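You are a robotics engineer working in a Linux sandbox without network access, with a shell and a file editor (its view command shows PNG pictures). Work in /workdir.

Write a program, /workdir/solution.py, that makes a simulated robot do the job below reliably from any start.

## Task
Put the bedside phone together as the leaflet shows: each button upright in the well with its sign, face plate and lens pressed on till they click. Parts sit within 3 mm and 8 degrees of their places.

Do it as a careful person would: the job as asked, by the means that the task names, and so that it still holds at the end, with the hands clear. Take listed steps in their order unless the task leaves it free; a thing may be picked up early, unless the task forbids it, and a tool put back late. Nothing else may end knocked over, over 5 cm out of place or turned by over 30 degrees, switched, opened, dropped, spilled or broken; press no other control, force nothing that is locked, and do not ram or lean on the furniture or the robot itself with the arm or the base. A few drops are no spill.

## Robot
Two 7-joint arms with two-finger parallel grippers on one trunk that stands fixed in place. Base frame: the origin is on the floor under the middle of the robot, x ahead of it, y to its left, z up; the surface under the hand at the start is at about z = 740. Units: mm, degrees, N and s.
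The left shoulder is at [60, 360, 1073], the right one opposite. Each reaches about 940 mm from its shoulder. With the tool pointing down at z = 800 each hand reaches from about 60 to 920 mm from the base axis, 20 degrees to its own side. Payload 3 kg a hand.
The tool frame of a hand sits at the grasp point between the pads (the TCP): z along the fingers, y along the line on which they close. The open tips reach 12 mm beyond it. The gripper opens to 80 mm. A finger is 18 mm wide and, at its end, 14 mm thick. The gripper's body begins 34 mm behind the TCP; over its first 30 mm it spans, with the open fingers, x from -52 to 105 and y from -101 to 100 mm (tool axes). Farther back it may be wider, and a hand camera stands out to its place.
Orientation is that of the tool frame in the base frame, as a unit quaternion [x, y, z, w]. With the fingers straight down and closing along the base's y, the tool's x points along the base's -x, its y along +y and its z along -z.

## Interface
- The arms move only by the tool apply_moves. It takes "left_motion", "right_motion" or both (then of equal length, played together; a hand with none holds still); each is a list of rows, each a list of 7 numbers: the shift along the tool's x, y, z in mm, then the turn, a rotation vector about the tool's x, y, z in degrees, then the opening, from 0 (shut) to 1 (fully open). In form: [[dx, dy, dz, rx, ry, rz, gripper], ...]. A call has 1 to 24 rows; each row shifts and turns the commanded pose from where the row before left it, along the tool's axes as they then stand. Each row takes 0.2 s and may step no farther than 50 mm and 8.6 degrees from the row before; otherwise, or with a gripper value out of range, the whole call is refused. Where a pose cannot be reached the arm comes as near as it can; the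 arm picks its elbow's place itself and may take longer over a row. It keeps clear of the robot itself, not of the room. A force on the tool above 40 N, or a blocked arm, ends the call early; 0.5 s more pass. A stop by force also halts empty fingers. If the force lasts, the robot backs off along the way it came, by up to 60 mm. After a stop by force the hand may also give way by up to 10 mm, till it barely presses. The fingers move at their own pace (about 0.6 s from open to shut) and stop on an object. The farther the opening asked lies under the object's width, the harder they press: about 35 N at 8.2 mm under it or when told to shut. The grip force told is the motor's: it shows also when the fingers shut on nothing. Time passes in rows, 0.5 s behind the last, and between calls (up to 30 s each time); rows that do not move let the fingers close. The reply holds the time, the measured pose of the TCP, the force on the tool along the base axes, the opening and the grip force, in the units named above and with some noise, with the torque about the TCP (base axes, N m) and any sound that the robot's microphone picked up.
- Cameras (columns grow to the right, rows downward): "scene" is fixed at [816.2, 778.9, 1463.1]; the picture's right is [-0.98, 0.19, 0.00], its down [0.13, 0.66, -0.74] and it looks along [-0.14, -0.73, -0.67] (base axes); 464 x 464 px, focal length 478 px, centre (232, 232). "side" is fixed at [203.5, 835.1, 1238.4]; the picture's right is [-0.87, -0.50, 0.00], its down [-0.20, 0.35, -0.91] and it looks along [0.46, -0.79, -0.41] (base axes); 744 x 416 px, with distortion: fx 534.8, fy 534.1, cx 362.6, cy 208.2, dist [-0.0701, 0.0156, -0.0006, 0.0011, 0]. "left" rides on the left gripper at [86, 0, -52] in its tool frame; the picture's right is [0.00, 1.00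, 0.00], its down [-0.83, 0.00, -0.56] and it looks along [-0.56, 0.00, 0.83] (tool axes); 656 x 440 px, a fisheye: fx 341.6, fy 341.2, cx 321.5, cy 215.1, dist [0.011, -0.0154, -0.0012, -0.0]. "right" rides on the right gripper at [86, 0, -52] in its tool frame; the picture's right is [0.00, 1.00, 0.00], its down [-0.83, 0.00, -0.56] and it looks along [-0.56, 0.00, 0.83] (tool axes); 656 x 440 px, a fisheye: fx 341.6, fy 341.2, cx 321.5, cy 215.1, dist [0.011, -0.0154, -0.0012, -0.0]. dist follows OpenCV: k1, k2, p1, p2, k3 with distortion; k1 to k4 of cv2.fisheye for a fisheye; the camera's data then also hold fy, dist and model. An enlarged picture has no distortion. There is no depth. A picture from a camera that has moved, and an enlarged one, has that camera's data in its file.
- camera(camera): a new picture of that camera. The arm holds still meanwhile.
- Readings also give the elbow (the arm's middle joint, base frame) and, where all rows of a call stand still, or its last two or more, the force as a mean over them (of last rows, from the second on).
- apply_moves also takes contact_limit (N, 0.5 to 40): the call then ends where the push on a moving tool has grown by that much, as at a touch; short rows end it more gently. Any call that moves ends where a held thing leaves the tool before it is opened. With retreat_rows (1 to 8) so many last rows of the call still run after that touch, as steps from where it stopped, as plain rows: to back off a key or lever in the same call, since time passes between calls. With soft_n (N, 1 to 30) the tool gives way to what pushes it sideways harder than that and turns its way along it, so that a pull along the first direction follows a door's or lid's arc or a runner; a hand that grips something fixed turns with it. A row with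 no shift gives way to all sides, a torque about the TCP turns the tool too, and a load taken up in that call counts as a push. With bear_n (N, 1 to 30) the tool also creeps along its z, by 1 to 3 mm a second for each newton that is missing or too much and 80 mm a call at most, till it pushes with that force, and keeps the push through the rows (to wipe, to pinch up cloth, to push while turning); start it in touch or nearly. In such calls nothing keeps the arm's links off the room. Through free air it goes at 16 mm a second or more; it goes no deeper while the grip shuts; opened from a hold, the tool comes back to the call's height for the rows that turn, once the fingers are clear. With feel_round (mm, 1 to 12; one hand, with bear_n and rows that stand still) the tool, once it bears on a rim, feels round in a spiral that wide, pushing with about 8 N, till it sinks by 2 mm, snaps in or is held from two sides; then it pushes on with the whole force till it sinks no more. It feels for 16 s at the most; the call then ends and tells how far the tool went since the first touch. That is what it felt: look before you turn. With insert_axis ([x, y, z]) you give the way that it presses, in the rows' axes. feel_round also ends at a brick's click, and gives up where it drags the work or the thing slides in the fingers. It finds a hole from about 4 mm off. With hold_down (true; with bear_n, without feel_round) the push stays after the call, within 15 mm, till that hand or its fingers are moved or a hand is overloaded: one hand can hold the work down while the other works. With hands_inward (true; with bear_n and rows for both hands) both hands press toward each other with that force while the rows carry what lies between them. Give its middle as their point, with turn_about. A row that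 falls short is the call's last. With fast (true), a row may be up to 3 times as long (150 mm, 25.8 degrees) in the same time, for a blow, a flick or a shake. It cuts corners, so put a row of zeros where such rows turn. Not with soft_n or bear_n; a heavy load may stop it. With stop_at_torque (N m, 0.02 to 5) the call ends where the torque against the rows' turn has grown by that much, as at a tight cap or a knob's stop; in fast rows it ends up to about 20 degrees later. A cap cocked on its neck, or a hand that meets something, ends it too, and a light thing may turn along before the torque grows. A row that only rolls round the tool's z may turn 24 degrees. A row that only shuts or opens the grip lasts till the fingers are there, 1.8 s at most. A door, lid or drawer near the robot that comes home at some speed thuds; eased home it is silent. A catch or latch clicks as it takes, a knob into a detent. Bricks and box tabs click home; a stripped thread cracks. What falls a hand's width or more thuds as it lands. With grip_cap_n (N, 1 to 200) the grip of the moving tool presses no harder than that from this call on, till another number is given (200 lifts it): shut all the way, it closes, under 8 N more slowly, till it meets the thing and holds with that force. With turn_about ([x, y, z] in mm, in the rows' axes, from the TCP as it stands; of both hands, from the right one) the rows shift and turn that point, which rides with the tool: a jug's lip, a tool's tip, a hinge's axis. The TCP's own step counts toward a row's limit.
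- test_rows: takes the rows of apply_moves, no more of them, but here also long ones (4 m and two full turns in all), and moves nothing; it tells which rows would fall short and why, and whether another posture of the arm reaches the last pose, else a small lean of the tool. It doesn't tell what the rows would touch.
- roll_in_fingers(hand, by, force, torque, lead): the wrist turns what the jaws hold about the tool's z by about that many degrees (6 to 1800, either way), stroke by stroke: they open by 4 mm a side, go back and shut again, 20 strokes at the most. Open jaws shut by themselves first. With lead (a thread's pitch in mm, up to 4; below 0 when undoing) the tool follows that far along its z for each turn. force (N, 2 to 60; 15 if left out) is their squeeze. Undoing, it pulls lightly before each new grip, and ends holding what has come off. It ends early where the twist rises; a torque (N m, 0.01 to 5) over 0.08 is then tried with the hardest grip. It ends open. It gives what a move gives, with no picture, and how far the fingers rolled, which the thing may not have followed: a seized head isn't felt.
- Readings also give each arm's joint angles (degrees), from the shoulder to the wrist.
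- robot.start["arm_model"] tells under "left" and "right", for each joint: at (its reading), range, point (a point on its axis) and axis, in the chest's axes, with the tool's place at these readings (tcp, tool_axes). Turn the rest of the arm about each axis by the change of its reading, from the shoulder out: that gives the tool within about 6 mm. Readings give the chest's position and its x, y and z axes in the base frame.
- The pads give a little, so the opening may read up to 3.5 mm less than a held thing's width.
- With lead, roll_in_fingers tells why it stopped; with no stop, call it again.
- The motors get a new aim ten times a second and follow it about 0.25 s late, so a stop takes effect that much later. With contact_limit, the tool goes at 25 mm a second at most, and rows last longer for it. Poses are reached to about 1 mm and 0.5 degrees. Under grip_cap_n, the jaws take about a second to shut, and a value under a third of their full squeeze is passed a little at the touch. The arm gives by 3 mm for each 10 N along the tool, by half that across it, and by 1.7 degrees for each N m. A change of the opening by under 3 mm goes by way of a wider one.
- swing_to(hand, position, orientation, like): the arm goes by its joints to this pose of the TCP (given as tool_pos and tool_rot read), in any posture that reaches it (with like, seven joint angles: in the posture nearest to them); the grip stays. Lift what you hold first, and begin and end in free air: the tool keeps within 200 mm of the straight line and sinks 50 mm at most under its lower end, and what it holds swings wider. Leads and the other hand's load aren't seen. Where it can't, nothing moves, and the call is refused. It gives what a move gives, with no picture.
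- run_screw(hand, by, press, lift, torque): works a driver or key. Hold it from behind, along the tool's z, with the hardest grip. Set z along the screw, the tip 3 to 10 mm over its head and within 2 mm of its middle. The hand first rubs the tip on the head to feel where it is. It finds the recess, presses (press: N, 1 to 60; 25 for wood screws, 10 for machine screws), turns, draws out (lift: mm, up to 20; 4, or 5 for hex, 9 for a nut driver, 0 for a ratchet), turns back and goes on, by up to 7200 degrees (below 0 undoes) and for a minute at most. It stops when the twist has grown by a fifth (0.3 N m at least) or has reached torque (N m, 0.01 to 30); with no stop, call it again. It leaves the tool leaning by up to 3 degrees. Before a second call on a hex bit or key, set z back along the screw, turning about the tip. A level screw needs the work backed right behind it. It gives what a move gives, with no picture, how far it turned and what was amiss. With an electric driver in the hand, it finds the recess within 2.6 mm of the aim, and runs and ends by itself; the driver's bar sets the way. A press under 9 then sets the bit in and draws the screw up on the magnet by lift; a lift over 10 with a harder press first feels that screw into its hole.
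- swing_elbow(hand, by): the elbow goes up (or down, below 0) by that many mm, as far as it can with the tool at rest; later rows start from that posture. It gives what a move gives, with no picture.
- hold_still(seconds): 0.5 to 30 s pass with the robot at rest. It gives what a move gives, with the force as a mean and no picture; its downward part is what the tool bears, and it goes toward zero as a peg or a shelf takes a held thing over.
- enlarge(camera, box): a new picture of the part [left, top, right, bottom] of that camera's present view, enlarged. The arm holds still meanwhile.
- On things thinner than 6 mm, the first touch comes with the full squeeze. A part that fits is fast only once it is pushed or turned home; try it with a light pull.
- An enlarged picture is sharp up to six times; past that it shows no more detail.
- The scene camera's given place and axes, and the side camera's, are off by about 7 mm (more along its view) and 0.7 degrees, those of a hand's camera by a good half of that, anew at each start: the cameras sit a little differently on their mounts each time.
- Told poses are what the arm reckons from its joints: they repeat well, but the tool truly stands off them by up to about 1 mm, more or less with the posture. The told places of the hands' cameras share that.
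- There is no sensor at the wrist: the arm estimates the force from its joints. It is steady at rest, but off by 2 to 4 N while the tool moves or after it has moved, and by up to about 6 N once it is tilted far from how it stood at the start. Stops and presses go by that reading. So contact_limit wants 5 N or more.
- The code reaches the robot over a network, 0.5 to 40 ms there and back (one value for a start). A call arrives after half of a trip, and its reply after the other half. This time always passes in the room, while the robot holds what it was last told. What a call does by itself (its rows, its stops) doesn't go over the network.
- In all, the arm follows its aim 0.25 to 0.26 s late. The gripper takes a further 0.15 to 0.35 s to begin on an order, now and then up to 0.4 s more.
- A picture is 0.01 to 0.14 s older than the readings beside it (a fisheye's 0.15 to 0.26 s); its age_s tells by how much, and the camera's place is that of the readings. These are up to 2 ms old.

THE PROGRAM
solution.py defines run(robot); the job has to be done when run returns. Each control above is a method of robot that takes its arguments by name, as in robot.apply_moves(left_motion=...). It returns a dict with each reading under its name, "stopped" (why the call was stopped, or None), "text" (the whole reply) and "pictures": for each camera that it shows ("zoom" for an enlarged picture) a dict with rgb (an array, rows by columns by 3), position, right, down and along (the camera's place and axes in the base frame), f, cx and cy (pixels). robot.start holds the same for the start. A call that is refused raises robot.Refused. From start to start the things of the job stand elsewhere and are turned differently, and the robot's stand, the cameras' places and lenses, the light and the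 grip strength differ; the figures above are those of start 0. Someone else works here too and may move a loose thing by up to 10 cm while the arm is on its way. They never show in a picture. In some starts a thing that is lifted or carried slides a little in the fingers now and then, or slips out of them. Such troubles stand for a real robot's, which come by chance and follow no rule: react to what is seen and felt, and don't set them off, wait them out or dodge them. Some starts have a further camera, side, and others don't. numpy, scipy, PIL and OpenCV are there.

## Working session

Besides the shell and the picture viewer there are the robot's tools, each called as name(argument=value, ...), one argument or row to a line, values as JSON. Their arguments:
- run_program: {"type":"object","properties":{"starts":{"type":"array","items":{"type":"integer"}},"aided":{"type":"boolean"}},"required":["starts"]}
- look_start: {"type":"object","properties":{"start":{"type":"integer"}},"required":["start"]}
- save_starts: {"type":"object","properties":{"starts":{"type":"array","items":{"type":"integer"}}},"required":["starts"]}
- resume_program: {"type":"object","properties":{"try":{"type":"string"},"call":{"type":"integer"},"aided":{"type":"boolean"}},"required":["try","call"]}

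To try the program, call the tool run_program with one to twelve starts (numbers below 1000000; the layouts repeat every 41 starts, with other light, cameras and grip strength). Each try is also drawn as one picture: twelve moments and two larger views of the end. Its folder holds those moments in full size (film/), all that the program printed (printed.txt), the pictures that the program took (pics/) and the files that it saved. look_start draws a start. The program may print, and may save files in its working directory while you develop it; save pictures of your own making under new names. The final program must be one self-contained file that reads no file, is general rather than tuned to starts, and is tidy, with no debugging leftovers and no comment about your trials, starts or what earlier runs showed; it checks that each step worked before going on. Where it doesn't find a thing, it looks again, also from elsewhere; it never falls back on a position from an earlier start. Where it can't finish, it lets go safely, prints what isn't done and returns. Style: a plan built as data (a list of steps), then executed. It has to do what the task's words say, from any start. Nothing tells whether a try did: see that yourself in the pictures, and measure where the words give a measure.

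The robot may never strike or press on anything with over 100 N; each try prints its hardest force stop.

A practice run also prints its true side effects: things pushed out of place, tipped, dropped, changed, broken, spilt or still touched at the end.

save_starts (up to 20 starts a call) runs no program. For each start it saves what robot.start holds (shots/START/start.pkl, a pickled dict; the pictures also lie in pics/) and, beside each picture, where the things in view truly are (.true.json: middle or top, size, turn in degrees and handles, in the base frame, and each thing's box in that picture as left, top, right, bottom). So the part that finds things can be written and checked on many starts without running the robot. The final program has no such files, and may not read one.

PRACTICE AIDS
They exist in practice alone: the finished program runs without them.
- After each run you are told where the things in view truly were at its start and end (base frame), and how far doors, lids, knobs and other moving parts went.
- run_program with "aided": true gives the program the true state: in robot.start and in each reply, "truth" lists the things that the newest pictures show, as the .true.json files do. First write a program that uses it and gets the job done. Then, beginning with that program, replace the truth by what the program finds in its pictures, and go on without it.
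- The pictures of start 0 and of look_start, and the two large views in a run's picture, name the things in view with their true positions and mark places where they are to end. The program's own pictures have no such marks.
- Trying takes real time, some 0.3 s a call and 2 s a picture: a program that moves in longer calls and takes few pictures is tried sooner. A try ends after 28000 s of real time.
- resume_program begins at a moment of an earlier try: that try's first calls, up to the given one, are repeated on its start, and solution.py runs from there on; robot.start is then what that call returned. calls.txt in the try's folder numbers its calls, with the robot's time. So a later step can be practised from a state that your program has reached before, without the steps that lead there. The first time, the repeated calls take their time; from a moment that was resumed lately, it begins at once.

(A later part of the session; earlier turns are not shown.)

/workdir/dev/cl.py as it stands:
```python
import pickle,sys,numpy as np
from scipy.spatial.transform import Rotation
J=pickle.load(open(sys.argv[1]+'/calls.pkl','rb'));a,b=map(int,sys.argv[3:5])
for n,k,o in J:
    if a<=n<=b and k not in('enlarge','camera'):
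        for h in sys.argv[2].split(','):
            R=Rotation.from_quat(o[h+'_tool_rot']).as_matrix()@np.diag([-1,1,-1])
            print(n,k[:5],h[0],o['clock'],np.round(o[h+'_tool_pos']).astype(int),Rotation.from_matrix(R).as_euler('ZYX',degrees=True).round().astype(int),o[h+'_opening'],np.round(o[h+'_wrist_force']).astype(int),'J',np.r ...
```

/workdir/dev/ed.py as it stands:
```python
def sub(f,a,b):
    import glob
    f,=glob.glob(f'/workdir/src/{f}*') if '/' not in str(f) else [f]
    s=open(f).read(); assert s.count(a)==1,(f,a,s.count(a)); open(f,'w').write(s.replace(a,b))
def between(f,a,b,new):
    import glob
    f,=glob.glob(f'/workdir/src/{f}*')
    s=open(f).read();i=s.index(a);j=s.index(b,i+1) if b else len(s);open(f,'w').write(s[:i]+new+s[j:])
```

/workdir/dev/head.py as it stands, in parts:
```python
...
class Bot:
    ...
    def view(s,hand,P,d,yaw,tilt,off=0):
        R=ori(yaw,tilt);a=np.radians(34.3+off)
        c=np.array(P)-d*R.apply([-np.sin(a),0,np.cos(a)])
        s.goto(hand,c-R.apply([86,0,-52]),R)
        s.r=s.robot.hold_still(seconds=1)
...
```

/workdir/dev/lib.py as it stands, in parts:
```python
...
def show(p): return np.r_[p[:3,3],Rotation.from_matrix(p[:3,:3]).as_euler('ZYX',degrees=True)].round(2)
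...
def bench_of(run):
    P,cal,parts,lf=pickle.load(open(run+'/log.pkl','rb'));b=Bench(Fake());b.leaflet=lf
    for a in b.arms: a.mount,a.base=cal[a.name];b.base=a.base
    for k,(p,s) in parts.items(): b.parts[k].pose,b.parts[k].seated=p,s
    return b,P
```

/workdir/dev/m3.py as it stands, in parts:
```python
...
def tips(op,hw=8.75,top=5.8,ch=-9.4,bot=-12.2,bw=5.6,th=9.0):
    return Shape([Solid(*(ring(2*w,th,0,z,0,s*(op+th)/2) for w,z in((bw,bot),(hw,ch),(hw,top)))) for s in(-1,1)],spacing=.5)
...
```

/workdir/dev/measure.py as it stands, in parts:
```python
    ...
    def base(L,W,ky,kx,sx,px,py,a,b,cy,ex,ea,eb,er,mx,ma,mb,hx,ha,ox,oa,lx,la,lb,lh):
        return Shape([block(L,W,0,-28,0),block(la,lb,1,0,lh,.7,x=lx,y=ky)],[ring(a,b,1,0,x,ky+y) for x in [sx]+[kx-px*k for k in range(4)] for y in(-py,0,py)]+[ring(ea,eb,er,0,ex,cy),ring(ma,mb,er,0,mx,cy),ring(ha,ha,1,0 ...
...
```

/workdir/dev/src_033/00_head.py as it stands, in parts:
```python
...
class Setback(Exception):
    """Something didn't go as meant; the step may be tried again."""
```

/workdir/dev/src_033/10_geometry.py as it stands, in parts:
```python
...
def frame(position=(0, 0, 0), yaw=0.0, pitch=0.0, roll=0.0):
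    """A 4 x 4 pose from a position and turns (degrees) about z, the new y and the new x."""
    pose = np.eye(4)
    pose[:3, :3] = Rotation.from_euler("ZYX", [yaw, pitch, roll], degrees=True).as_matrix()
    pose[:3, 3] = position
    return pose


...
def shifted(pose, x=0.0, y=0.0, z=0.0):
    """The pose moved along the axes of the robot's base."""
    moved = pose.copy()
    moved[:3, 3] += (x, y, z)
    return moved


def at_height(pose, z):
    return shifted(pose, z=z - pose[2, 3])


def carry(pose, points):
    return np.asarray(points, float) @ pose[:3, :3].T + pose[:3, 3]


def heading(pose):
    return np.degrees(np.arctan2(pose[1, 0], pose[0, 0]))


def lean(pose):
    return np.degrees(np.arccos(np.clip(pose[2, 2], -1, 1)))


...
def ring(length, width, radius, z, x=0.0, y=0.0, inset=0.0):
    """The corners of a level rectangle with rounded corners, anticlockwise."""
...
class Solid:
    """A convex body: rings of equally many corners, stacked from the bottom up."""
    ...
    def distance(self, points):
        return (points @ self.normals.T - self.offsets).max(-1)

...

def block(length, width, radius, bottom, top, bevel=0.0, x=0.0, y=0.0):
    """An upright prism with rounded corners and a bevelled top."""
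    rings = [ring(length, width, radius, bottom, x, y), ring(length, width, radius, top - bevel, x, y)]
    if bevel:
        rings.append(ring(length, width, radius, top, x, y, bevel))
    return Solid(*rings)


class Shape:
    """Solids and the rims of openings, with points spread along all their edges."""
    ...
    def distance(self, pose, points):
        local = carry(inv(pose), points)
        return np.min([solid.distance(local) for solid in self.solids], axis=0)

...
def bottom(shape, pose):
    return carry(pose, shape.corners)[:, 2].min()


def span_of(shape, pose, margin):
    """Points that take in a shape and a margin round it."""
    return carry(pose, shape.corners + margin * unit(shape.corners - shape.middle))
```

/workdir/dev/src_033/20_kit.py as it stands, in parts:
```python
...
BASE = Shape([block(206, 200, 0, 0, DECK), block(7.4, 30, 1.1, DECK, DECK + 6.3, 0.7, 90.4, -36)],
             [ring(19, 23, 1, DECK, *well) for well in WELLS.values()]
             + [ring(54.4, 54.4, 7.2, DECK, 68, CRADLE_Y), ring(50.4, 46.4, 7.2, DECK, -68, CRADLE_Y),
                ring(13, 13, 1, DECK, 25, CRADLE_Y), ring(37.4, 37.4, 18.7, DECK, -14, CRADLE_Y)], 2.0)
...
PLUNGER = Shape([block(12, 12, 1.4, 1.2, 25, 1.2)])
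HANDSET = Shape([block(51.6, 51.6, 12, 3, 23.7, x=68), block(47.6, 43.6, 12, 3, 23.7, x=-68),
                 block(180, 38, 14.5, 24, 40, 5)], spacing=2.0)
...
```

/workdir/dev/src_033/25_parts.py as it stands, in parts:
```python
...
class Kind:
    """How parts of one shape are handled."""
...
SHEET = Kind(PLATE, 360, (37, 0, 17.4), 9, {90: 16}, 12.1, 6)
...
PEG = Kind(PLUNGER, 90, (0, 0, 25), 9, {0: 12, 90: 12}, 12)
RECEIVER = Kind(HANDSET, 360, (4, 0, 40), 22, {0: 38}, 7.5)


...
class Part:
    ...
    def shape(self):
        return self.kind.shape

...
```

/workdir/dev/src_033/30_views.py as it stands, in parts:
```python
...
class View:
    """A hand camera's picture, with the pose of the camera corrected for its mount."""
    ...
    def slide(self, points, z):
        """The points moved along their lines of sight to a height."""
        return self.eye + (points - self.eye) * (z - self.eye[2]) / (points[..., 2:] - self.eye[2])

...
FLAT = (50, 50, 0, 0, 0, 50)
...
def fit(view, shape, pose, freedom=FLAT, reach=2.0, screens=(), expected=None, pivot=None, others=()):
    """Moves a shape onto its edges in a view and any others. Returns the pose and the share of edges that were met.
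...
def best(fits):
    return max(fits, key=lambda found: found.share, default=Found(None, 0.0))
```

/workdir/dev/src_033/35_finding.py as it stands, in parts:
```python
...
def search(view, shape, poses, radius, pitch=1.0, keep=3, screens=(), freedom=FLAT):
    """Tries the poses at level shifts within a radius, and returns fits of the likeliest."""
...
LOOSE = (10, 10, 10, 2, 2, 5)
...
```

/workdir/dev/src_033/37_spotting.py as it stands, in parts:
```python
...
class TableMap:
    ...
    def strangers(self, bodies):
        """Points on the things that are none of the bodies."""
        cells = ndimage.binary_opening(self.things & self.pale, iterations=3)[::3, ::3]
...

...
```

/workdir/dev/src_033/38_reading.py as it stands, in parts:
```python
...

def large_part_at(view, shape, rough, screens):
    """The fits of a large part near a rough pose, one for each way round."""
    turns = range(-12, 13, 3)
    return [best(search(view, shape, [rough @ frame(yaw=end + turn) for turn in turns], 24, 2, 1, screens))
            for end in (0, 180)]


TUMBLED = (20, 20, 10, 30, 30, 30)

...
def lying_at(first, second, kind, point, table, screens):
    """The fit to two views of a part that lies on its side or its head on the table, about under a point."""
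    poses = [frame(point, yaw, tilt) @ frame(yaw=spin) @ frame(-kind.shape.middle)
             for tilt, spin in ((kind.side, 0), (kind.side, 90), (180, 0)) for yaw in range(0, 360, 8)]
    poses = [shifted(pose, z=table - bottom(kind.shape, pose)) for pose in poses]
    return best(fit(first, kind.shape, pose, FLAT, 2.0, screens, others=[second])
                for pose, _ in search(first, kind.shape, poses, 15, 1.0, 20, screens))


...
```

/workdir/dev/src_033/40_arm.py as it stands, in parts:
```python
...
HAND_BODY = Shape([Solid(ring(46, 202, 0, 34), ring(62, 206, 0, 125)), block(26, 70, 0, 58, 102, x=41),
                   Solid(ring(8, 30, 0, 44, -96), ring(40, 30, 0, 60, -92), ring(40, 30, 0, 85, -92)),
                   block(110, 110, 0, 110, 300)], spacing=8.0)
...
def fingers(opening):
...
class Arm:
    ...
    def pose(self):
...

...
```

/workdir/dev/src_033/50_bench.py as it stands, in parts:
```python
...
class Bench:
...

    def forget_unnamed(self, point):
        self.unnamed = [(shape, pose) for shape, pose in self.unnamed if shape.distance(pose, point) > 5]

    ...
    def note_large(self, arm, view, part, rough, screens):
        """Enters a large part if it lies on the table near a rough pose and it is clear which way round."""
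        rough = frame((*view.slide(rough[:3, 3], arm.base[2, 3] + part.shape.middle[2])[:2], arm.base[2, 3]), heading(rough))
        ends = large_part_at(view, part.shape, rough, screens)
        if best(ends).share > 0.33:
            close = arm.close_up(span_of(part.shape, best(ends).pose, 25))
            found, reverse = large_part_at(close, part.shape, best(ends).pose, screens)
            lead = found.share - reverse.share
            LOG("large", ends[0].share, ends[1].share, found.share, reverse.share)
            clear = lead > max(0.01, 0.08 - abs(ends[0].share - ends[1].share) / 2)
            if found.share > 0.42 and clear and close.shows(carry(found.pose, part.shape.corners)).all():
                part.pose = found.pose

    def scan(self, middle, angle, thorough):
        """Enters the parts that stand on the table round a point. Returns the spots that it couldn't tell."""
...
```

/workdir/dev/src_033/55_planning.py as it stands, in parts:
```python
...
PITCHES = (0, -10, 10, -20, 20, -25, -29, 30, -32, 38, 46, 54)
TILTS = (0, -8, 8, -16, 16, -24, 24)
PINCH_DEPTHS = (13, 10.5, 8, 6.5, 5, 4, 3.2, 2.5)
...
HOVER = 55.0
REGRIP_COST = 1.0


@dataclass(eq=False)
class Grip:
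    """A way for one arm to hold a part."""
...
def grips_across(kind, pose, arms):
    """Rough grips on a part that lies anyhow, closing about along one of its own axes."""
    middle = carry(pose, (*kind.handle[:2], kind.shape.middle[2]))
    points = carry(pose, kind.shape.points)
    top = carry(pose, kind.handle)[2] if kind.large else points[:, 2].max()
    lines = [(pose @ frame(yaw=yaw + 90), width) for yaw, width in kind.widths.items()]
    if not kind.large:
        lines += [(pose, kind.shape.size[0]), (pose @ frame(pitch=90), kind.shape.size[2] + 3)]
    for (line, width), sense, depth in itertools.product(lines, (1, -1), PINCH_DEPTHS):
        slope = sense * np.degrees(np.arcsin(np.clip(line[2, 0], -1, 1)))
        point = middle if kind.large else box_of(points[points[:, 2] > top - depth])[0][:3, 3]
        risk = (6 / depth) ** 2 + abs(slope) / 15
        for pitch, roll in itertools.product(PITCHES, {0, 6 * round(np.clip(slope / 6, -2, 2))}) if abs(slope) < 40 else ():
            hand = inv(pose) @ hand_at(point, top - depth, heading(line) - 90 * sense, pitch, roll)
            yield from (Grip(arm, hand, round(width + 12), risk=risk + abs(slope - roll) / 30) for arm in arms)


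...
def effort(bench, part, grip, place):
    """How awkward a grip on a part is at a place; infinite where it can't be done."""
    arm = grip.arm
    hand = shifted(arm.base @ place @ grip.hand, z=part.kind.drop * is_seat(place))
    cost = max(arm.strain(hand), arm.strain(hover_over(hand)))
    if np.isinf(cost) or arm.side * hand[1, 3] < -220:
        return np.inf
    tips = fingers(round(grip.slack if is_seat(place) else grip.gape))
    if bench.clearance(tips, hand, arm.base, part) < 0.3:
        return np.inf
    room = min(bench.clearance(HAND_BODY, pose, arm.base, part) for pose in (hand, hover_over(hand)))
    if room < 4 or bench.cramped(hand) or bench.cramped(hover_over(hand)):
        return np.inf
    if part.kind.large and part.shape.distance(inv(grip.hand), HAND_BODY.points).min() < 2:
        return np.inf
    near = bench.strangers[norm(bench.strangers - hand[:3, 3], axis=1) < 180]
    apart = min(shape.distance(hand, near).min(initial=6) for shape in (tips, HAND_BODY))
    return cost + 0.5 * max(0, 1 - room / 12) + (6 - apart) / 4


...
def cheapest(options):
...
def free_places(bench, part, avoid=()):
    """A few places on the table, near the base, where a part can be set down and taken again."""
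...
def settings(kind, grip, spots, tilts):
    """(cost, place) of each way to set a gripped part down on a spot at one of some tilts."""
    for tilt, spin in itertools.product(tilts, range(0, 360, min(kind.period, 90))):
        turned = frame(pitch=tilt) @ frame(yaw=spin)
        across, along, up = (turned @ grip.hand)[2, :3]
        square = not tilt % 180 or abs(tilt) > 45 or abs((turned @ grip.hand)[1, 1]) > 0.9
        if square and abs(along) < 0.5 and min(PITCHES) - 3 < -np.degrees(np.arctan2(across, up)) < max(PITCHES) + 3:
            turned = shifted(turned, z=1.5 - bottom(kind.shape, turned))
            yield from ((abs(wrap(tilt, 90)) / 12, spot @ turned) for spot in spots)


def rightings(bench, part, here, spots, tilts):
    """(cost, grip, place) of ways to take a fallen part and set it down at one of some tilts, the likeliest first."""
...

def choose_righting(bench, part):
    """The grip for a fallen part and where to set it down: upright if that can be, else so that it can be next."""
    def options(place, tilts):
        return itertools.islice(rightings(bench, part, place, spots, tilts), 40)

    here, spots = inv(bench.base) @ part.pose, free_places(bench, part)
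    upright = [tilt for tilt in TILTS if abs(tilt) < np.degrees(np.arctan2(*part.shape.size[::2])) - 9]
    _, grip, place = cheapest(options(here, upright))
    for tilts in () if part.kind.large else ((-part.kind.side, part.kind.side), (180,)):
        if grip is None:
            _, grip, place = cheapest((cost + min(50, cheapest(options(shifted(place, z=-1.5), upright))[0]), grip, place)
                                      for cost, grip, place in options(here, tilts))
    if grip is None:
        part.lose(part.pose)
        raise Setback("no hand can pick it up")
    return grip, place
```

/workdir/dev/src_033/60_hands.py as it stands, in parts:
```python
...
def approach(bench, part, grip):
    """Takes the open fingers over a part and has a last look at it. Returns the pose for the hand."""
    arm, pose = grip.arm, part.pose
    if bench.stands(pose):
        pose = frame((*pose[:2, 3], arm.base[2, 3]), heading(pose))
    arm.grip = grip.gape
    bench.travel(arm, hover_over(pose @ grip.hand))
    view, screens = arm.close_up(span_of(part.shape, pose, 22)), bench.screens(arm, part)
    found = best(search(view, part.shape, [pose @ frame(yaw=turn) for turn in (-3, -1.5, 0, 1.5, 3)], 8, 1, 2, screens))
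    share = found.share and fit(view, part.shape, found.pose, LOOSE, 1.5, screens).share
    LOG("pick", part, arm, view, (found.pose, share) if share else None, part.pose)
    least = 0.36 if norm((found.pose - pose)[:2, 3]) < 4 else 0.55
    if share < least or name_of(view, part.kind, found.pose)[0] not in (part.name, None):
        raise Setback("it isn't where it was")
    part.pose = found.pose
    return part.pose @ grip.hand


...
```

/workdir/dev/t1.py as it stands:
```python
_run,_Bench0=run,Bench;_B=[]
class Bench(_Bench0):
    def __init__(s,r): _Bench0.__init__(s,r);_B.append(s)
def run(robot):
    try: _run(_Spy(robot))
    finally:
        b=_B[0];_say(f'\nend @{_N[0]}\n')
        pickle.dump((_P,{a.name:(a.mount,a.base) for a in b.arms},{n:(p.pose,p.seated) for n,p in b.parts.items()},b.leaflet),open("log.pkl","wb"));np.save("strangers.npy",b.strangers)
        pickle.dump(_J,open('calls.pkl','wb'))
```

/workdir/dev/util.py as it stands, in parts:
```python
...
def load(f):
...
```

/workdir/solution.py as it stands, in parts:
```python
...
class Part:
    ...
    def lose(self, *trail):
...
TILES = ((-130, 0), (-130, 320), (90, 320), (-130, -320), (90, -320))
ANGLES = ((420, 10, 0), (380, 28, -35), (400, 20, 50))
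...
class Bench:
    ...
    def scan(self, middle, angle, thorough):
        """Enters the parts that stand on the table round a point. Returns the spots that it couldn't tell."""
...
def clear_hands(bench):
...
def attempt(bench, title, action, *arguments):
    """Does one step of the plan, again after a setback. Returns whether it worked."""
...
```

View /workdir/pics/a.png

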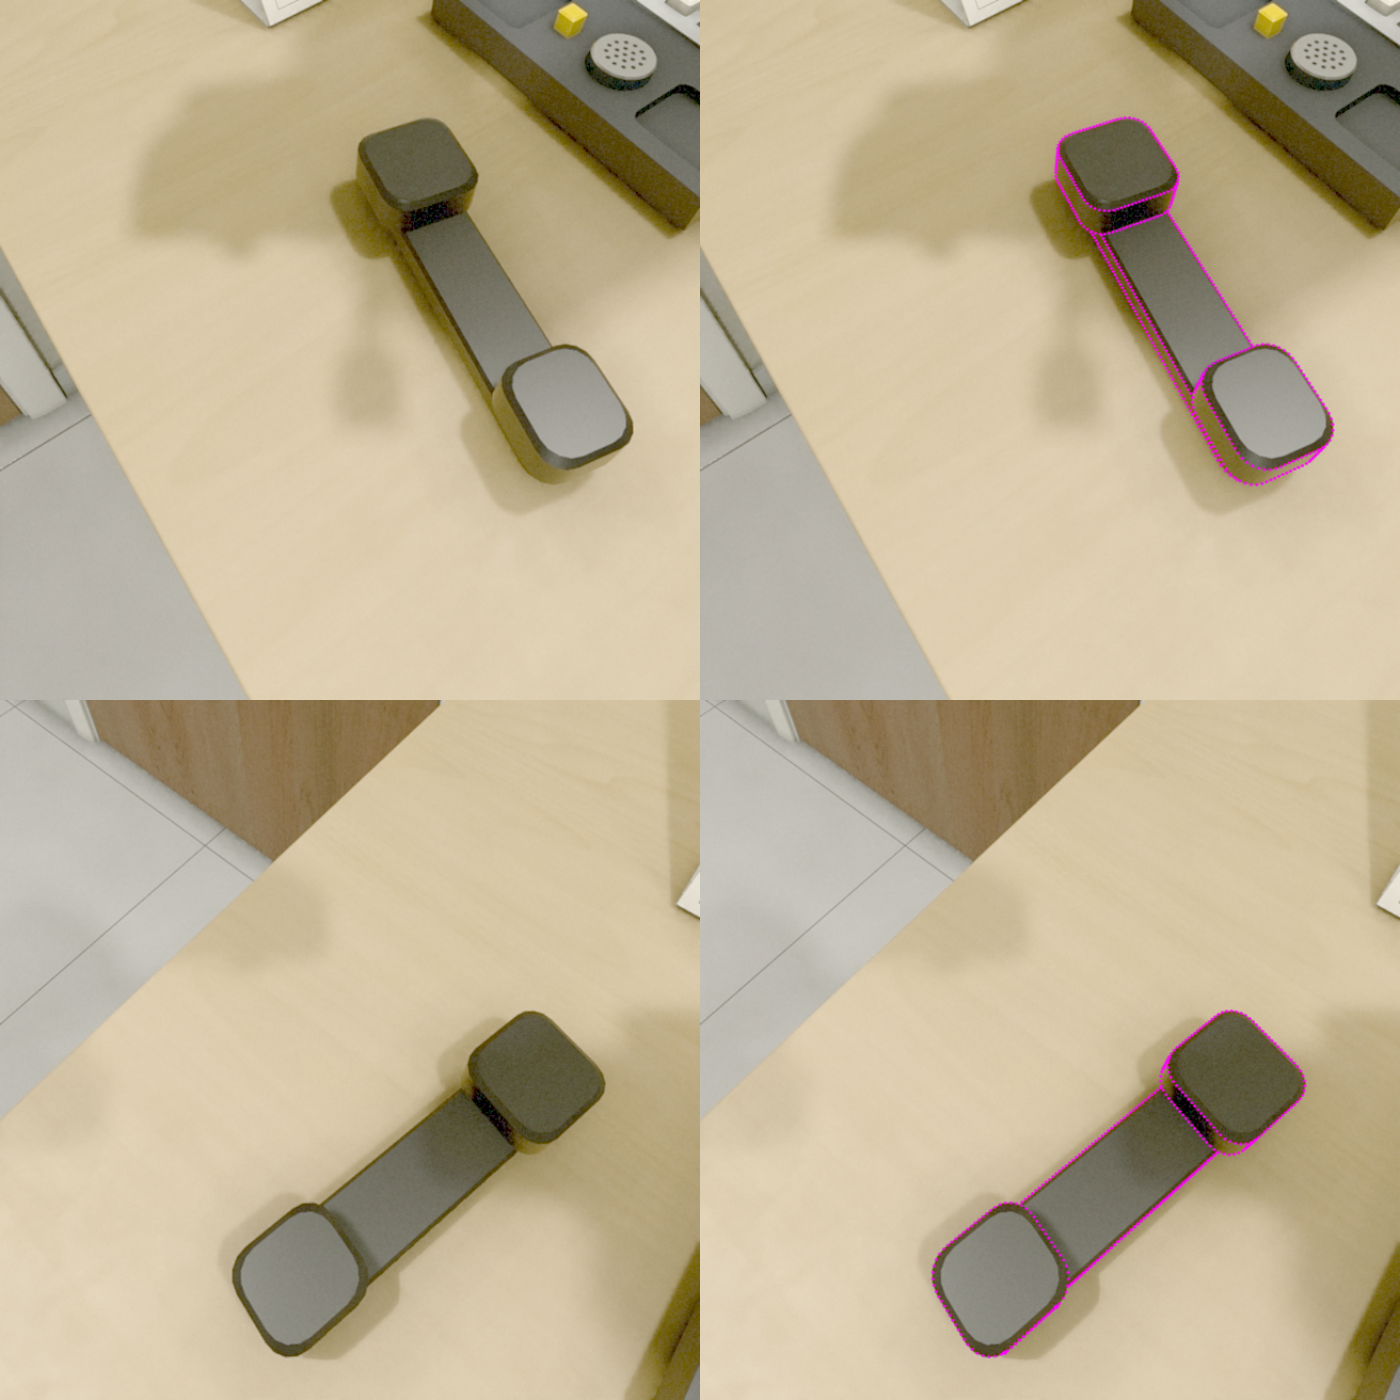

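```bash
cd /workdir; cat > /tmp/e.py <<'EOF'
import sys; sys.path.insert(0,'dev')
from ed import *
sub('10','''def at_height(pose, z):
    return shifted(pose, z=z - pose[2, 3])
''','''def swivelled(pose, yaw):
    """The pose turned about the upright through its origin."""
    return frame(pose[:3, 3], yaw) @ shifted(pose, *-pose[:3, 3])
''')
sub('10','''def span_of(''','''def resting(shape, pose, table):
    """The pose raised or lowered till the shape rests on the table."""
    return shifted(pose, z=table - min(bottom(shape, pose), pose[2, 3]))


def span_of(''')
sub('25','''{0: 38}, 7.5)
''','''{0: 38}, 7.5, side=105)
EARPIECE = Kind(Shape([block(51.6, 51.6, 12, 0, 22, x=68)]), 90, (68, 0, 22), 18, {}, 0)
''')
between('38','def large_part_at','TUMBLED =','''def large_part_at(view, shape, rough, screens):
    """The fits of a large part near a rough pose, one for each way round."""
    freedom = (50, 50, 2, 12, 2, 50) if 45 < lean(rough) < 160 else FLAT
    ends = ([swivelled(rough @ frame(yaw=end), turn) for turn in range(-12, 13, 3)] for end in (0, 180))
    return [best(search(view, shape, poses, 24, 2, 1, screens, freedom)) for poses in ends]


''')
sub('38','poses = [shifted(pose, z=table - bottom(kind.shape, pose)) for pose in poses]','poses = [resting(kind.shape, pose, table) for pose in poses]')
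between('50','''        rough = frame((*view.slide(rough''','''        if best(ends).share > 0.33''','''        middle = view.slide(rough[:3, 3], arm.base[2, 3] + part.shape.middle[2])
        rolls = (0, 180, 90, -90, 108, -108) if part.kind is RECEIVER and part.trail else (0,)
        poses = (frame(middle, heading(rough), 0, roll) @ frame(-part.shape.middle) for roll in rolls)
        ends = max((large_part_at(view, part.shape, resting(part.shape, pose, arm.base[2, 3]), screens) for pose in poses),
                   key=lambda fits: best(fits).share)
''')
sub('60','[pose @ frame(yaw=turn) for turn in (-3, -1.5, 0, 1.5, 3)]','[swivelled(pose, turn) for turn in (-3, -1.5, 0, 1.5, 3)]')
sub('55','''    middle = carry(pose, (*kind.handle[:2], kind.shape.middle[2]))
''','''    kind = EARPIECE if kind is RECEIVER and lean(pose) > 60 else kind
    middle = carry(pose, (*kind.handle[:2], kind.shape.middle[2]))
''')
sub('55','''(1, -1), PINCH_DEPTHS):
''','''(1, -1), depths):
''')
sub('55','''    if not kind.large:
        lines +=''','''    depths = np.multiply(PINCH_DEPTHS, max(1, kind.depth / PINCH_DEPTHS[0]))
    if not kind.large:
        lines +=''')
sub('55','risk = (6 / depth) ** 2','risk = (0.46 * depths[0] / depth) ** 2')
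sub('55','''    if part.kind.large and part.shape.distance(inv(grip.hand), HAND_BODY.points).min() < 2:
        return np.inf
''','''    if part.kind.large and part.shape.distance(inv(grip.hand), np.vstack([HAND_BODY.points, tips.points])).min() < 1.5:
        return np.inf
''')
sub('55','TILTS = (0, -8, 8, -16, 16, -24, 24)','TILTS = range(-32, 33, 8)')
sub('55','turned = shifted(turned, z=1.5 - bottom(kind.shape, turned))','turned = resting(kind.shape, turned, 1.5 if tilt else 0.3)')
sub('55','for tilts in () if part.kind.large else','for tilts in () if part.kind is SHEET else')
EOF
grep -c at_height src/*.py | grep -v ":0"; python /tmp/e.py && dev/mk; cat > dev/h2.py <<'EOF'
from lib import *
import time
b,P=bench_of('runs/033_start33');b.strangers=np.load('runs/033_start33/strangers.npy');T=b.base[2,3]
b.on_table=lambda p:((np.asarray(p)[:,0]>b.base[0,3]-270)&(np.asarray(p)[:,1]<b.base[1,3]+400)).all()
h=b.parts['handset'];h.seated=False
def ang(g,pose): return g.arm.name[0]+str(show(pose@g.hand)[2:].round().astype(int))
for yaw,roll in((-13,180),(77,180),(167,180),(-100,180),(0,107),(0,-107),(90,107),(90,-107),(20,90),(90,-90)):
    h.pose=resting(HANDSET,frame((602,231,0),yaw,0,roll),T);print(yaw,roll,end=': ')
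    for k in range(3):
        t=time.time()
        try: g,pl=choose_righting(b,h)
        except Setback: print('NONE',end='');break
        print(ang(g,h.pose),'->',ang(g,b.base@pl),show(b.base@pl)[[0,1,3,5]].round(),f'{time.time()-t:.0f}s',end=' | ')
        if lean(pl)<45: break
        h.pose=shifted(b.base@pl,z=-1.5)
    print()
EOF
python dev/h2.py
```

```text
src/10_geometry.py:1
-13 180: l[ 778 -103  -29    0] -> l[774 -90  46   0] [ 512.  165.    0. -105.] 68s | l[793 -90 -25   0] -> l[769 -45  56   0] [512. 165.  45. -24.] 2s | 
77 180: l[778 -13  46   0] -> l[774 -90 -29   0] [512. 165.  -0. 105.] 72s | l[793 -90  54   0] -> l[ 770 -135  -27    0] [512. 165. -45.  24.] 2s | 
167 180: l[ 778 -103  -29    0] -> l[774  45  46   0] [512. 165. -45. 105.] 64s | l[793  45 -25   0] -> l[769  45  56   0] [512. 165. -45.  24.] 2s | 
-100 180: l[778 170 -32   0] -> l[774 -90  43   0] [ 512.  165.    0. -105.] 60s | l[793 -90 -25   0] -> l[769 -45  56   0] [512. 165.  45. -24.] 2s | 
0 107: l[793 -90  54   0] -> l[ 770 -135  -29    0] [512. 165. -45.  24.] 2s | 
0 -107: l[794 -90 -29   0] -> l[769 -45  54   0] [512. 165.  45. -24.] 2s | 
90 107: l[794 180 -32   0] -> l[769  45  51   0] [512. 165. -45.  24.] 2s | 
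90 -107: l[792   0  10   0] -> l[ 794 -135   12    0] [ 512.  165.  -45. -105.] 64s | l[ 793 -135  -25    0] -> l[769 -45  56   0] [512. 165.  45. -24.] 2s | 
20 90: l[792 -70  54   0] -> l[ 760 -135  -28    0] [512. 165. -45.   8.] 1s | 
90 -90: l[788   0 -10   0] -> l[769 -45  56   0] [512. 165.  45. -24.] 1s | 
```

```bash
cd /workdir; cat > dev/mkr.py <<'EOF'
# builds a resume test: python dev/mkr.py RUN PART 'extra code'
import sys,glob,pickle,base64,numpy as np
run,name=sys.argv[1:3];extra=sys.argv[3] if len(sys.argv)>3 else ''
P,cal,parts,lf=pickle.load(open(run+'/log.pkl','rb'))
last=[e for e in P if e[0]=='pick' and e[1]==name][0][4]
blob=base64.b64encode(pickle.dumps((cal,parts,lf,np.load(run+'/strangers.npy')[::3].astype('f4'),last))).decode()
s=''.join(open(f).read() for f in sorted(glob.glob('src/*.py'))+['dev/w_log.py'])
s+=f'''
import base64
def run(robot):
    st=dict(robot.start);st['pictures']={{c:robot.camera(camera=c)['pictures'][c] for c in('left','right')}}
    st['arm_model']={{c:{{'point':[[60,y,0]]}} for c,y in(('left',360),('right',-360))}};robot.start=st
    b=Bench(robot);cal,parts,b.leaflet,b.strangers,last=pickle.loads(base64.b64decode("{blob}"))
    for a in b.arms: a.mount,a.base=cal[a.name];b.base=a.base
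    for k,(p,s) in parts.items(): b.parts[k].pose,b.parts[k].seated=p,s
    part=b.parts[{name!r}];part.pose=last;part.seated=False
    for tile in TILES: b.scan(carry(b.base,(*tile,0)),ANGLES[0],False)
    part.lose(last)
    {extra or "attempt(b,'t',seat_part,part.name)"}
    clear_hands(b)
'''+open('dev/t1.py').read()
open('solution.py','w').write(s)
EOF
python dev/mkr.py runs/033_start33 handset; sed -n 362,368p runs/033_start33/calls.txt | cut -c1-150
```

```text
362 646.2 s apply_moves
363 648.1 s apply_moves
364 650.6 s apply_moves
365 652.5 s apply_moves
366 654.9 s apply_moves
367 657.2 s apply_moves
368 657.3 s enlarge
```

resume_program(
  try="033_start33",
  call=366,
)

```text
start 33: the program ran to its end; ended at 1008 s after 101 calls; force stops 0; side effects: none; picture: runs/034_start33/film.png
truly, at the start (base frame, mm): one button middle [788.0, -447.0, 751.0], turned 155.0 degrees; two button middle [616.0, -342.0, 751.0], turned 112.0 degrees; three button middle [668.0, -200.0, 751.0], turned 143.0 degrees; four button middle [470.0, -95.0, 751.0], turned 177.0 degrees; five button middle [446.0, -349.0, 751.0], turned 144.0 degrees; six button middle [582.0, -177.0, 751.0], turned 25.0 degrees; seven button middle [695.0, -318.0, 751.0], turned 150.0 degrees; eight button middle [536.0, -233.0, 751.0], turned -169.0 degrees; nine button middle [798.0, -276.0, 751.0], turned -117.0 degrees; star button middle [455.0, -141.0, 751.0], turned -145.0 degrees; zero button middle [521.0, -31.0, 751.0], turned 44.0 degrees; hash button middle [731.0, -202.0, 751.0], turned 117.0 degrees; red service button middle [527.0, -482.0, 751.0], turned -100.0 degrees; green service button middle [738.0, -254.0, 751.0], turned 47.0 degrees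; blue service button middle [504.0, -193.0, 751.0], turned 148.0 degrees; hook plunger middle [623.0, -193.0, 752.0], turned 169.0 degrees
truly, at the end (base frame, mm): one button middle [673.0, -38.0, 771.0], turned -90.0 degrees; two button middle [674.0, -66.0, 771.0], turned -90.0 degrees; three button middle [673.0, -94.0, 771.0], turned -90.0 degrees; four button middle [649.0, -38.0, 771.0], turned -90.0 degrees; five button middle [649.0, -66.0, 771.0], turned -90.0 degrees; six button middle [649.0, -94.0, 771.0], turned -90.0 degrees; seven button middle [625.0, -38.0, 771.0], turned -90.0 degrees; eight button middle [625.0, -66.0, 771.0], turned -90.0 degrees; nine button middle [625.0, -94.0, 771.0], turned -90.0 degrees; star button middle [601.0, -38.0, 771.0], turned -90.0 degrees; zero button middle [601.0, -66.0, 771.0], turned -90.0 degrees; hash button middle [601.0, -94.0, 771.0], turned -90.0 degrees; red service button middle [733.0, -38.0, 771.0], turned 90.0 degrees; green service button middle [733.0, -66.0, 771.0], turned 90.0 degrees; blue service button middle [734.0, -94.0, 771.0], turned 90.0 degrees; hook plunger middle [701.0, 34.0, 770.0], turned 90.0 degrees
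t: something is in its way
t: no hand can pick it up
t: no hand can pick it up
t: no hand can pick it up
```

```bash
cd /workdir; cat runs/034_start33/log.txt | cut -c1-1200; python dev/cl.py runs/034_start33 left 18 34 | cut -c1-130; ls runs/034_start33/pics | tail -n 8
```

```text
 large 0.36 0.69 0.71 0.32
handset @19 l [-90 46] wNone pick#0 0.39[-0.2 -0.2 0.0 0.0 0.0 0.3] grip 51.70 down 0 [0.1 0.0 0.1] large 0.82 0.37 0.74 0.27
handset @32 l [-90 46] wNone pick#1 0.42[-0.3 -0.4 0.0 0.0 -0.0 0.2] grip 51.70 down 0 [0.2 -0.6 0.3] large 0.76 0.38 0.66 0.20
handset @45 l [-90 46] wNone pick#2 0.41[-0.0 -0.3 0.0 -0.0 -0.0 0.2] grip 51.70 down 0 [0.3 -0.0 0.8] reset False large 0.75 0.37 0.65 0.27
handset @61 l [-90 46] wNone pick#3 0.40[0.1 -0.5 0.0 -0.0 -0.0 0.2] grip 51.70 down 0 [0.1 0.3 0.7] large 0.82 0.34 0.76 0.27
handset @74 l [-90 46] wNone pick#4 0.42[-0.1 -0.1 0.0 -0.0 -0.0 0.1] grip 51.70 early [-0.2 0.2 10.1] !! something is in its way rebase 0.59 large 0.85 0.36 0.77 0.26 !! no hand can pick it up rebase 0.59 large 0.83 0.29 0.78 0.20 !! no hand can pick it up rebase 0.59 large 0.84 0.29 0.79 0.21 !! no hand can pick it up
end @101
20 apply l 717.3 [676 204 826] [-103  -29    0] 63.8 [-1  0 -1] J [ -15   40   26  105   18   43 -111] E [ 321  393 1266]
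22 apply l 719.1 [671 190 801] [-103  -29    0] 63.8 [ 0  1 -2] J [ -14   43   26  105   18   40 -111] E [ 331  390 1253]
23 apply l 721.4 [669 177 776] [-104  -29    0] 63.8 [-2  3 -2] J [ -12   46   26  104   17   38 -111] E [ 341  385 1237]
24 apply l 723.0 [669 177 777] [-104  -29    0] 51.7 [-2  2 -3] J [ -12   46   26  104   17   37 -111] E [ 341  384 1238]
25 apply l 728.0 [578 168 797] [-90  46   0] 51.7 [ 0 -5 -2] J [ 38  40  -8 106 -36  67 -34] E [ 276  203 1262]
26 apply l 729.9 [577 168 775] [-90  46   0] 51.7 [ 1 -5 -3] J [ 38  43  -8 105 -37  66 -33] E [ 283  199 1249]
27 apply l 731.5 [578 168 773] [-90  46   0] 51.7 [ 0 -5 -3] J [ 38  43  -8 104 -37  65 -33] E [ 284  198 1247]
28 apply l 733.0 [578 168 773] [-90  46   0] 63.6 [ 1 -5 -2] J [ 38  43  -8 104 -37  65 -33] E [ 284  198 1247]
29 apply l 735.4 [577 129 821] [-90  46   0] 63.6 [ 0 -4 -2] J [ 40  40  -6 101 -34  72 -35] E [ 269  195 1262]
30 apply l 738.9 [ 510  187 1082] [ 0 15  0] 79.6 [-1 -2 -3] J [ 29  -3 -10 119   4  79  18] E [ 122  342 1393]
33 apply l 774.8 [576 250 825] [-87 -29   0] 63.6 [-2  2 -1] J [  13   22   -5  130   58   37 -129] E [ 253  323 1334]
514_zoom.json
514_zoom.png
516_zoom.json
516_zoom.png
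518_zoom.json
518_zoom.png
519_zoom.json
519_zoom.png
```

View /workdir/runs/034_start33/film.png

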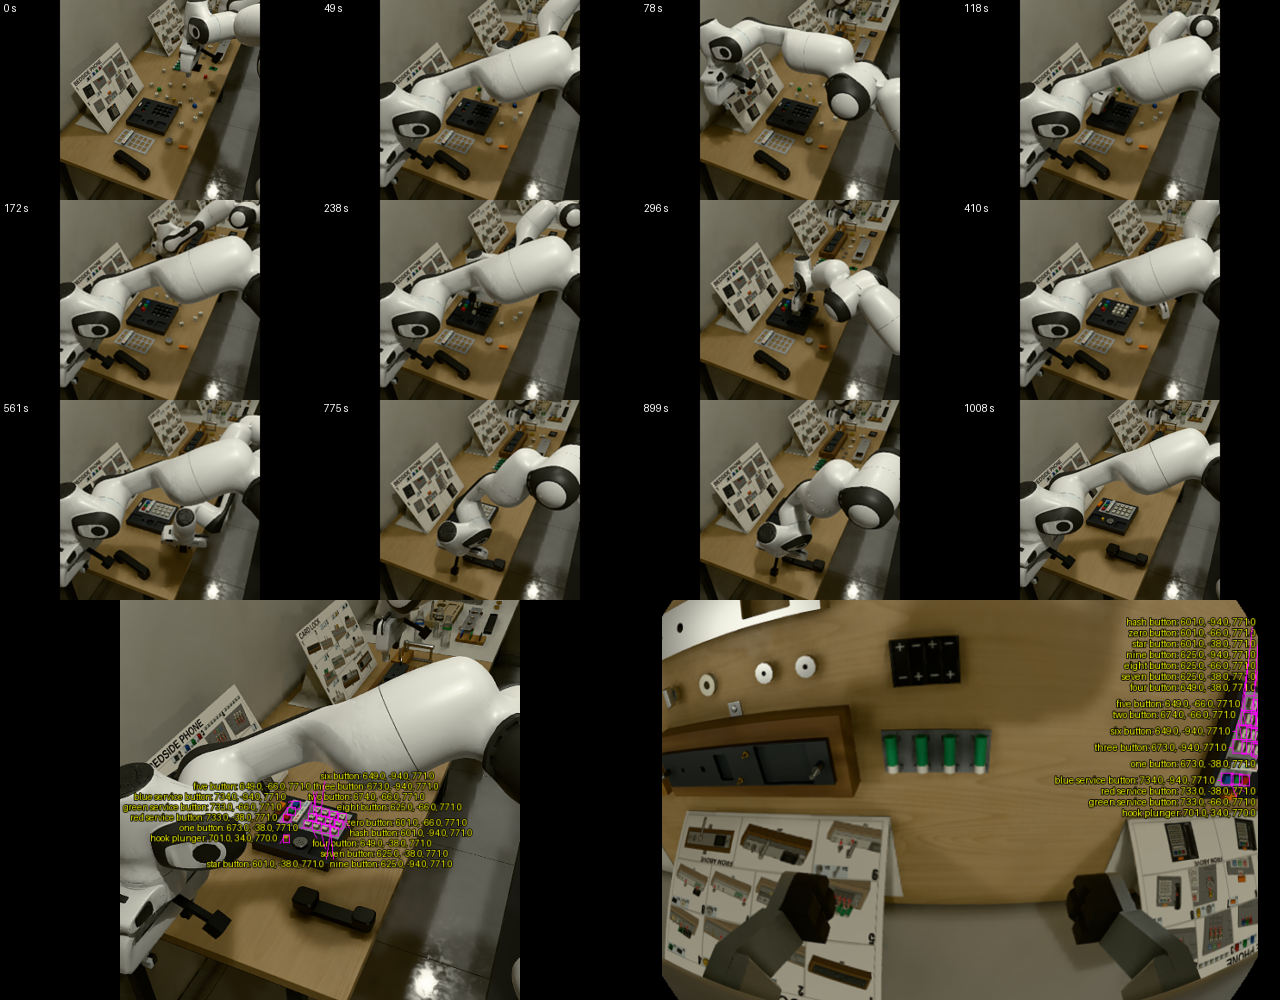

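```bash
cd /workdir; python dev/vv.py 034_33:0 034_33:0r 034_33:1
```

```text
(no output)
```

View /workdir/pics/a.png

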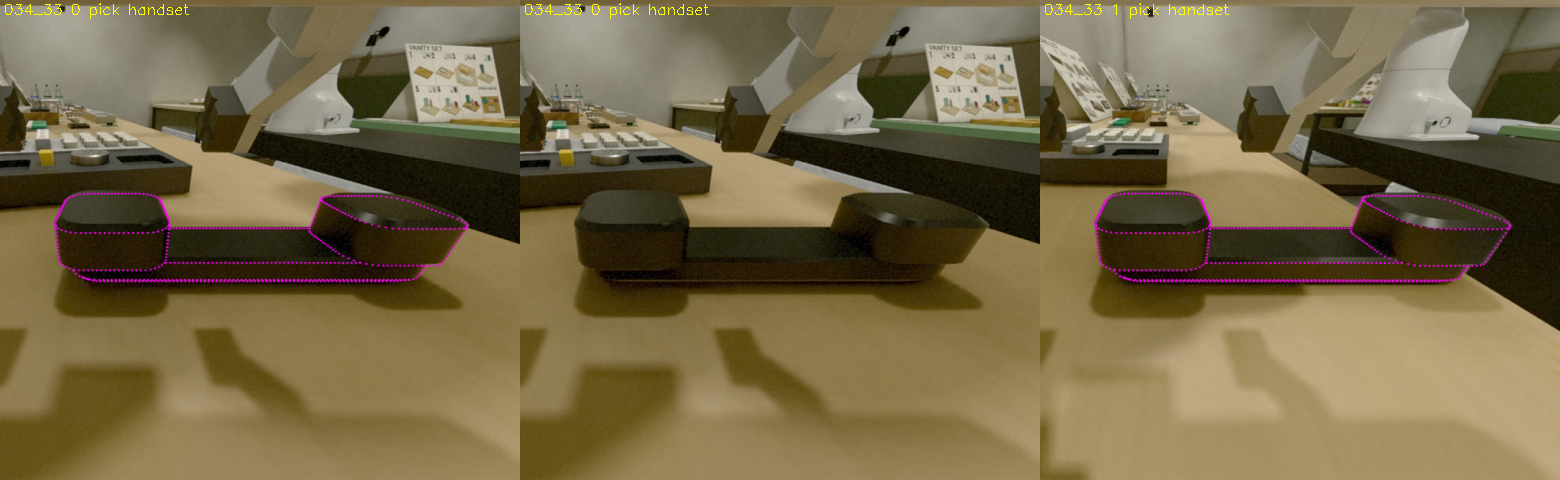

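```bash
cd /workdir; cat > /tmp/e.py <<'EOF'
import sys; sys.path.insert(0,'dev')
from ed import *
sub('10','''def block(length, width, radius, bottom, top, bevel=0.0, x=0.0, y=0.0):
    """An upright prism with rounded corners and a bevelled top."""
    rings = [ring(length, width, radius, bottom, x, y), ring(length, width, radius, top - bevel, x, y)]
    if bevel:
        rings.append(ring(length, width, radius, top, x, y, bevel))
    return Solid(*rings)
''','''def block(length, width, radius, low, high, bevel=0.0, x=0.0, y=0.0, undercut=0.0):
    """An upright prism with rounded corners, a bevel at its top and an undercut at its foot."""
    insets = {low: undercut, low + undercut: 0, high - bevel: 0, high: bevel}
    return Solid(*(ring(length, width, radius, z, x, y, inset) for z, inset in insets.items()))
''')
sub('20','block(51.6, 51.6, 12, 3, 23.7, x=68), block(47.6, 43.6, 12, 3, 23.7, x=-68),','block(51.6, 51.6, 12, 0, 23.7, x=68, undercut=3), block(47.6, 43.6, 12, 0, 23.7, x=-68, undercut=3),')
sub('25','side=105','side=95')
sub('55','''REGRIP_COST = 1.0
''','''REGRIP_COST = 1.0
# The handset stays on its side only with its back against a wall of the base.
PROPS = [frame(yaw=yaw) @ frame((-wall - HANDSET.size[2] - 4, along, 0))
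         for yaw, wall in zip((0, 90, -90), BASE.size[[0, 1, 1]] / 2) for along in (0, -40, 40)]
''')
between('55','def choose_righting',None,'''def choose_righting(bench, part):
    """The grip for a fallen part and where to set it down: upright if that can be, else so that it can be next."""
    def options(place, spots, tilts):
        return itertools.islice(rightings(bench, part, place, spots, tilts), 40)

    def sequel(place):
        return min(50, cheapest(options(shifted(place, z=-1.5), free, upright))[0])

    here, free = inv(bench.base) @ part.pose, free_places(bench, part)
    upright = [tilt for tilt in TILTS if abs(tilt) < np.degrees(np.arctan2(*part.shape.size[::2])) - 9]
    side = part.kind.side
    halfways = {RECEIVER: [(PROPS, [side])], SHEET: []}.get(part.kind, [(free, [-side, side]), (free, [180])])
    _, grip, place = cheapest(options(here, free, upright))
    for halfway in halfways:
        if grip is None:
            _, grip, place = cheapest((cost + sequel(place), grip, place) for cost, grip, place in options(here, *halfway))
    if grip is None:
        part.lose(part.pose)
        raise Setback("no hand can pick it up")
    return grip, place


''')
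sub('50','''    def forget_unnamed(self, point):
        self.unnamed = [(shape, pose) for shape, pose in self.unnamed if shape.distance(pose, point) > 5]''','''    def forget_unnamed(self, points):
        self.unnamed = [(shape, pose) for shape, pose in self.unnamed if shape.distance(pose, points).min() > 5]''')
sub('50','''                part.pose = found.pose
''','''                part.pose = found.pose
                self.forget_unnamed(carry(found.pose, part.shape.points))
''')
sub('60','''    least = 0.36 if norm((found.pose - pose)[:2, 3]) < 4 else 0.55
''','''    least = (0.36 if norm((found.pose - pose)[:2, 3]) < 4 else 0.55) - 0.06 * part.kind.large
''')
EOF
python /tmp/e.py; cat > dev/h3.py <<'EOF'
from lib import *
for r in sorted(glob.glob('runs/03[234]_*')):
    P=pickle.load(open(r+'/log.pkl','rb'))[0];pic=None
    for e in P:
        pic=e[2] or pic
        if e[1]=='handset' and e[0] in('pick','seat'):
            v=View(pic,e[3]);old=Shape([block(51.6, 51.6, 12, 3, 23.7, x=68), block(47.6, 43.6, 12, 3, 23.7, x=-68),HANDSET.solids[2]], spacing=2.0)
            print(e[0][0],*[f'{fit(v,s,e[4],LOOSE,1.5,[(fingers(round(e[6])),e[5],1)]).share:.2f}'[1:] for s in (old,HANDSET)],end='|')
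EOF
python dev/h3.py; sed -i 's/^for yaw,roll in.*/for yaw,roll in((-13,180),(77,180),(-100,180)):/' dev/h2.py; python dev/h2.py; python dev/mkr.py runs/033_start33 handset
```

```text
p .64 .64|p .76 .76|s .65 .65|s .67 .67|p .72 .72|s .70 .70|s .69 .69|p .64 .64|s .58 .58|s .48 .48|p .67 .67|s .63 .63|s .57 .57|p .72 .72|s .75 .75|s .63 .63|p .62 .62|s .53 .53|s .51 .51|p .76 .76|s .73 .73|s .66 .66|p .74 .74|s .61 .61|s .53 .53|p .76 .76|s .68 .68|s .54 .54|p .71 .71|p .75 .75|s .66 .66|s .52 .52|p .68 .68|s .69 .69|s .57 .57|p .65 .65|s .59 .59|s .59 .59|p .66 .66|s .65 .65|s .56 .56|p .69 .69|s .64 .64|s .57 .57|p .82 .82|s .74 .74|s .63 .63|p .73 .73|s .70 .70|s .65 .65|p .39 .40|p .42 .46|p .41 .43|p .40 .44|p .42 .44|-13 180: l[777  77  54   0] -> l[772 -90 -31   0] [717. 114. 180. -95.] 73s | l[794 -90  46   0] -> l[ 768 -135  -33    0] [512. 165. 135. -16.] 2s | 
77 180: NONE
-100 180: NONE
```

resume_program(
  try="033_start33",
  call=366,
)

```text
start 33: the program ran to its end; ended at 812 s after 62 calls; force stops 0; side effects: none; picture: runs/035_start33/film.png
truly, at the start (base frame, mm): one button middle [788.0, -447.0, 751.0], turned 155.0 degrees; two button middle [616.0, -342.0, 751.0], turned 112.0 degrees; three button middle [668.0, -200.0, 751.0], turned 143.0 degrees; four button middle [470.0, -95.0, 751.0], turned 177.0 degrees; five button middle [446.0, -349.0, 751.0], turned 144.0 degrees; six button middle [582.0, -177.0, 751.0], turned 25.0 degrees; seven button middle [695.0, -318.0, 751.0], turned 150.0 degrees; eight button middle [536.0, -233.0, 751.0], turned -169.0 degrees; nine button middle [798.0, -276.0, 751.0], turned -117.0 degrees; star button middle [455.0, -141.0, 751.0], turned -145.0 degrees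; zero button middle [521.0, -31.0, 751.0], turned 44.0 degrees; hash button middle [731.0, -202.0, 751.0], turned 117.0 degrees; red service button middle [527.0, -482.0, 751.0], turned -100.0 degrees; green service button middle [738.0, -254.0, 751.0], turned 47.0 degrees; blue service button middle [504.0, -193.0, 751.0], turned 148.0 degrees; hook plunger middle [623.0, -193.0, 752.0], turned 169.0 degrees
truly, at the end (base frame, mm): one button middle [673.0, -38.0, 771.0], turned -90.0 degrees; two button middle [674.0, -66.0, 771.0], turned -90.0 degrees; three button middle [673.0, -94.0, 771.0], turned -90.0 degrees; four button middle [649.0, -38.0, 771.0], turned -90.0 degrees; five button middle [649.0, -66.0, 771.0], turned -90.0 degrees; six button middle [649.0, -94.0, 771.0], turned -90.0 degrees; seven button middle [626.0, -38.0, 771.0], turned -90.0 degrees; eight button middle [625.0, -66.0, 771.0], turned -90.0 degrees; nine button middle [625.0, -94.0, 771.0], turned -90.0 degrees; star button middle [601.0, -38.0, 771.0], turned -90.0 degrees; zero button middle [601.0, -66.0, 771.0], turned -90.0 degrees; hash button middle [601.0, -94.0, 771.0], turned -90.0 degrees; red service button middle [733.0, -38.0, 771.0], turned 90.0 degrees; green service button middle [733.0, -66.0, 771.0], turned 90.0 degrees; blue service button middle [734.0, -94.0, 771.0], turned 90.0 degrees; hook plunger middle [701.0, 34.0, 770.0], turned 90.0 degrees
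```

```bash
cd /workdir; cat runs/035_start33/log.txt | cut -c1-700;  python dev/vv.py 035_33:0 035_33:1 035_33:5
```

```text
 large 0.24 0.61 0.59 0.21
handset @19 l [0 -31] wNone pick#0 0.57[-0.5 -1.8 0.0 0.0 -0.0 -0.0] grip 51.90 down 0 [-0.1 0.3 0.1] large 0.27 0.40 0.42 0.27
handset @33 l [-43 56] wNone pick#1 0.53[-0.3 0.1 -0.5 0.0 -0.3 -0.1] grip 51.50 down 0 [0.0 -0.0 0.0] large 0.58 0.39 0.61 0.44
handset @48 l [180 -10] w38 pick#2 0.73[0.5 0.2 0.0 0.0 0.0 -0.1] grip 37.60 held#3 0.65[0.1 -0.6 0.3 -0.3 -0.2 -0.1] base#4 0.54[-0.2 0.1 0.4 0.1 -0.2 -0.1] down 0 [0.0 0.3 -0.0] seat#5 0.67[0.1 -0.1 -0.1 -0.1 -0.5 0.1]
end @62
```

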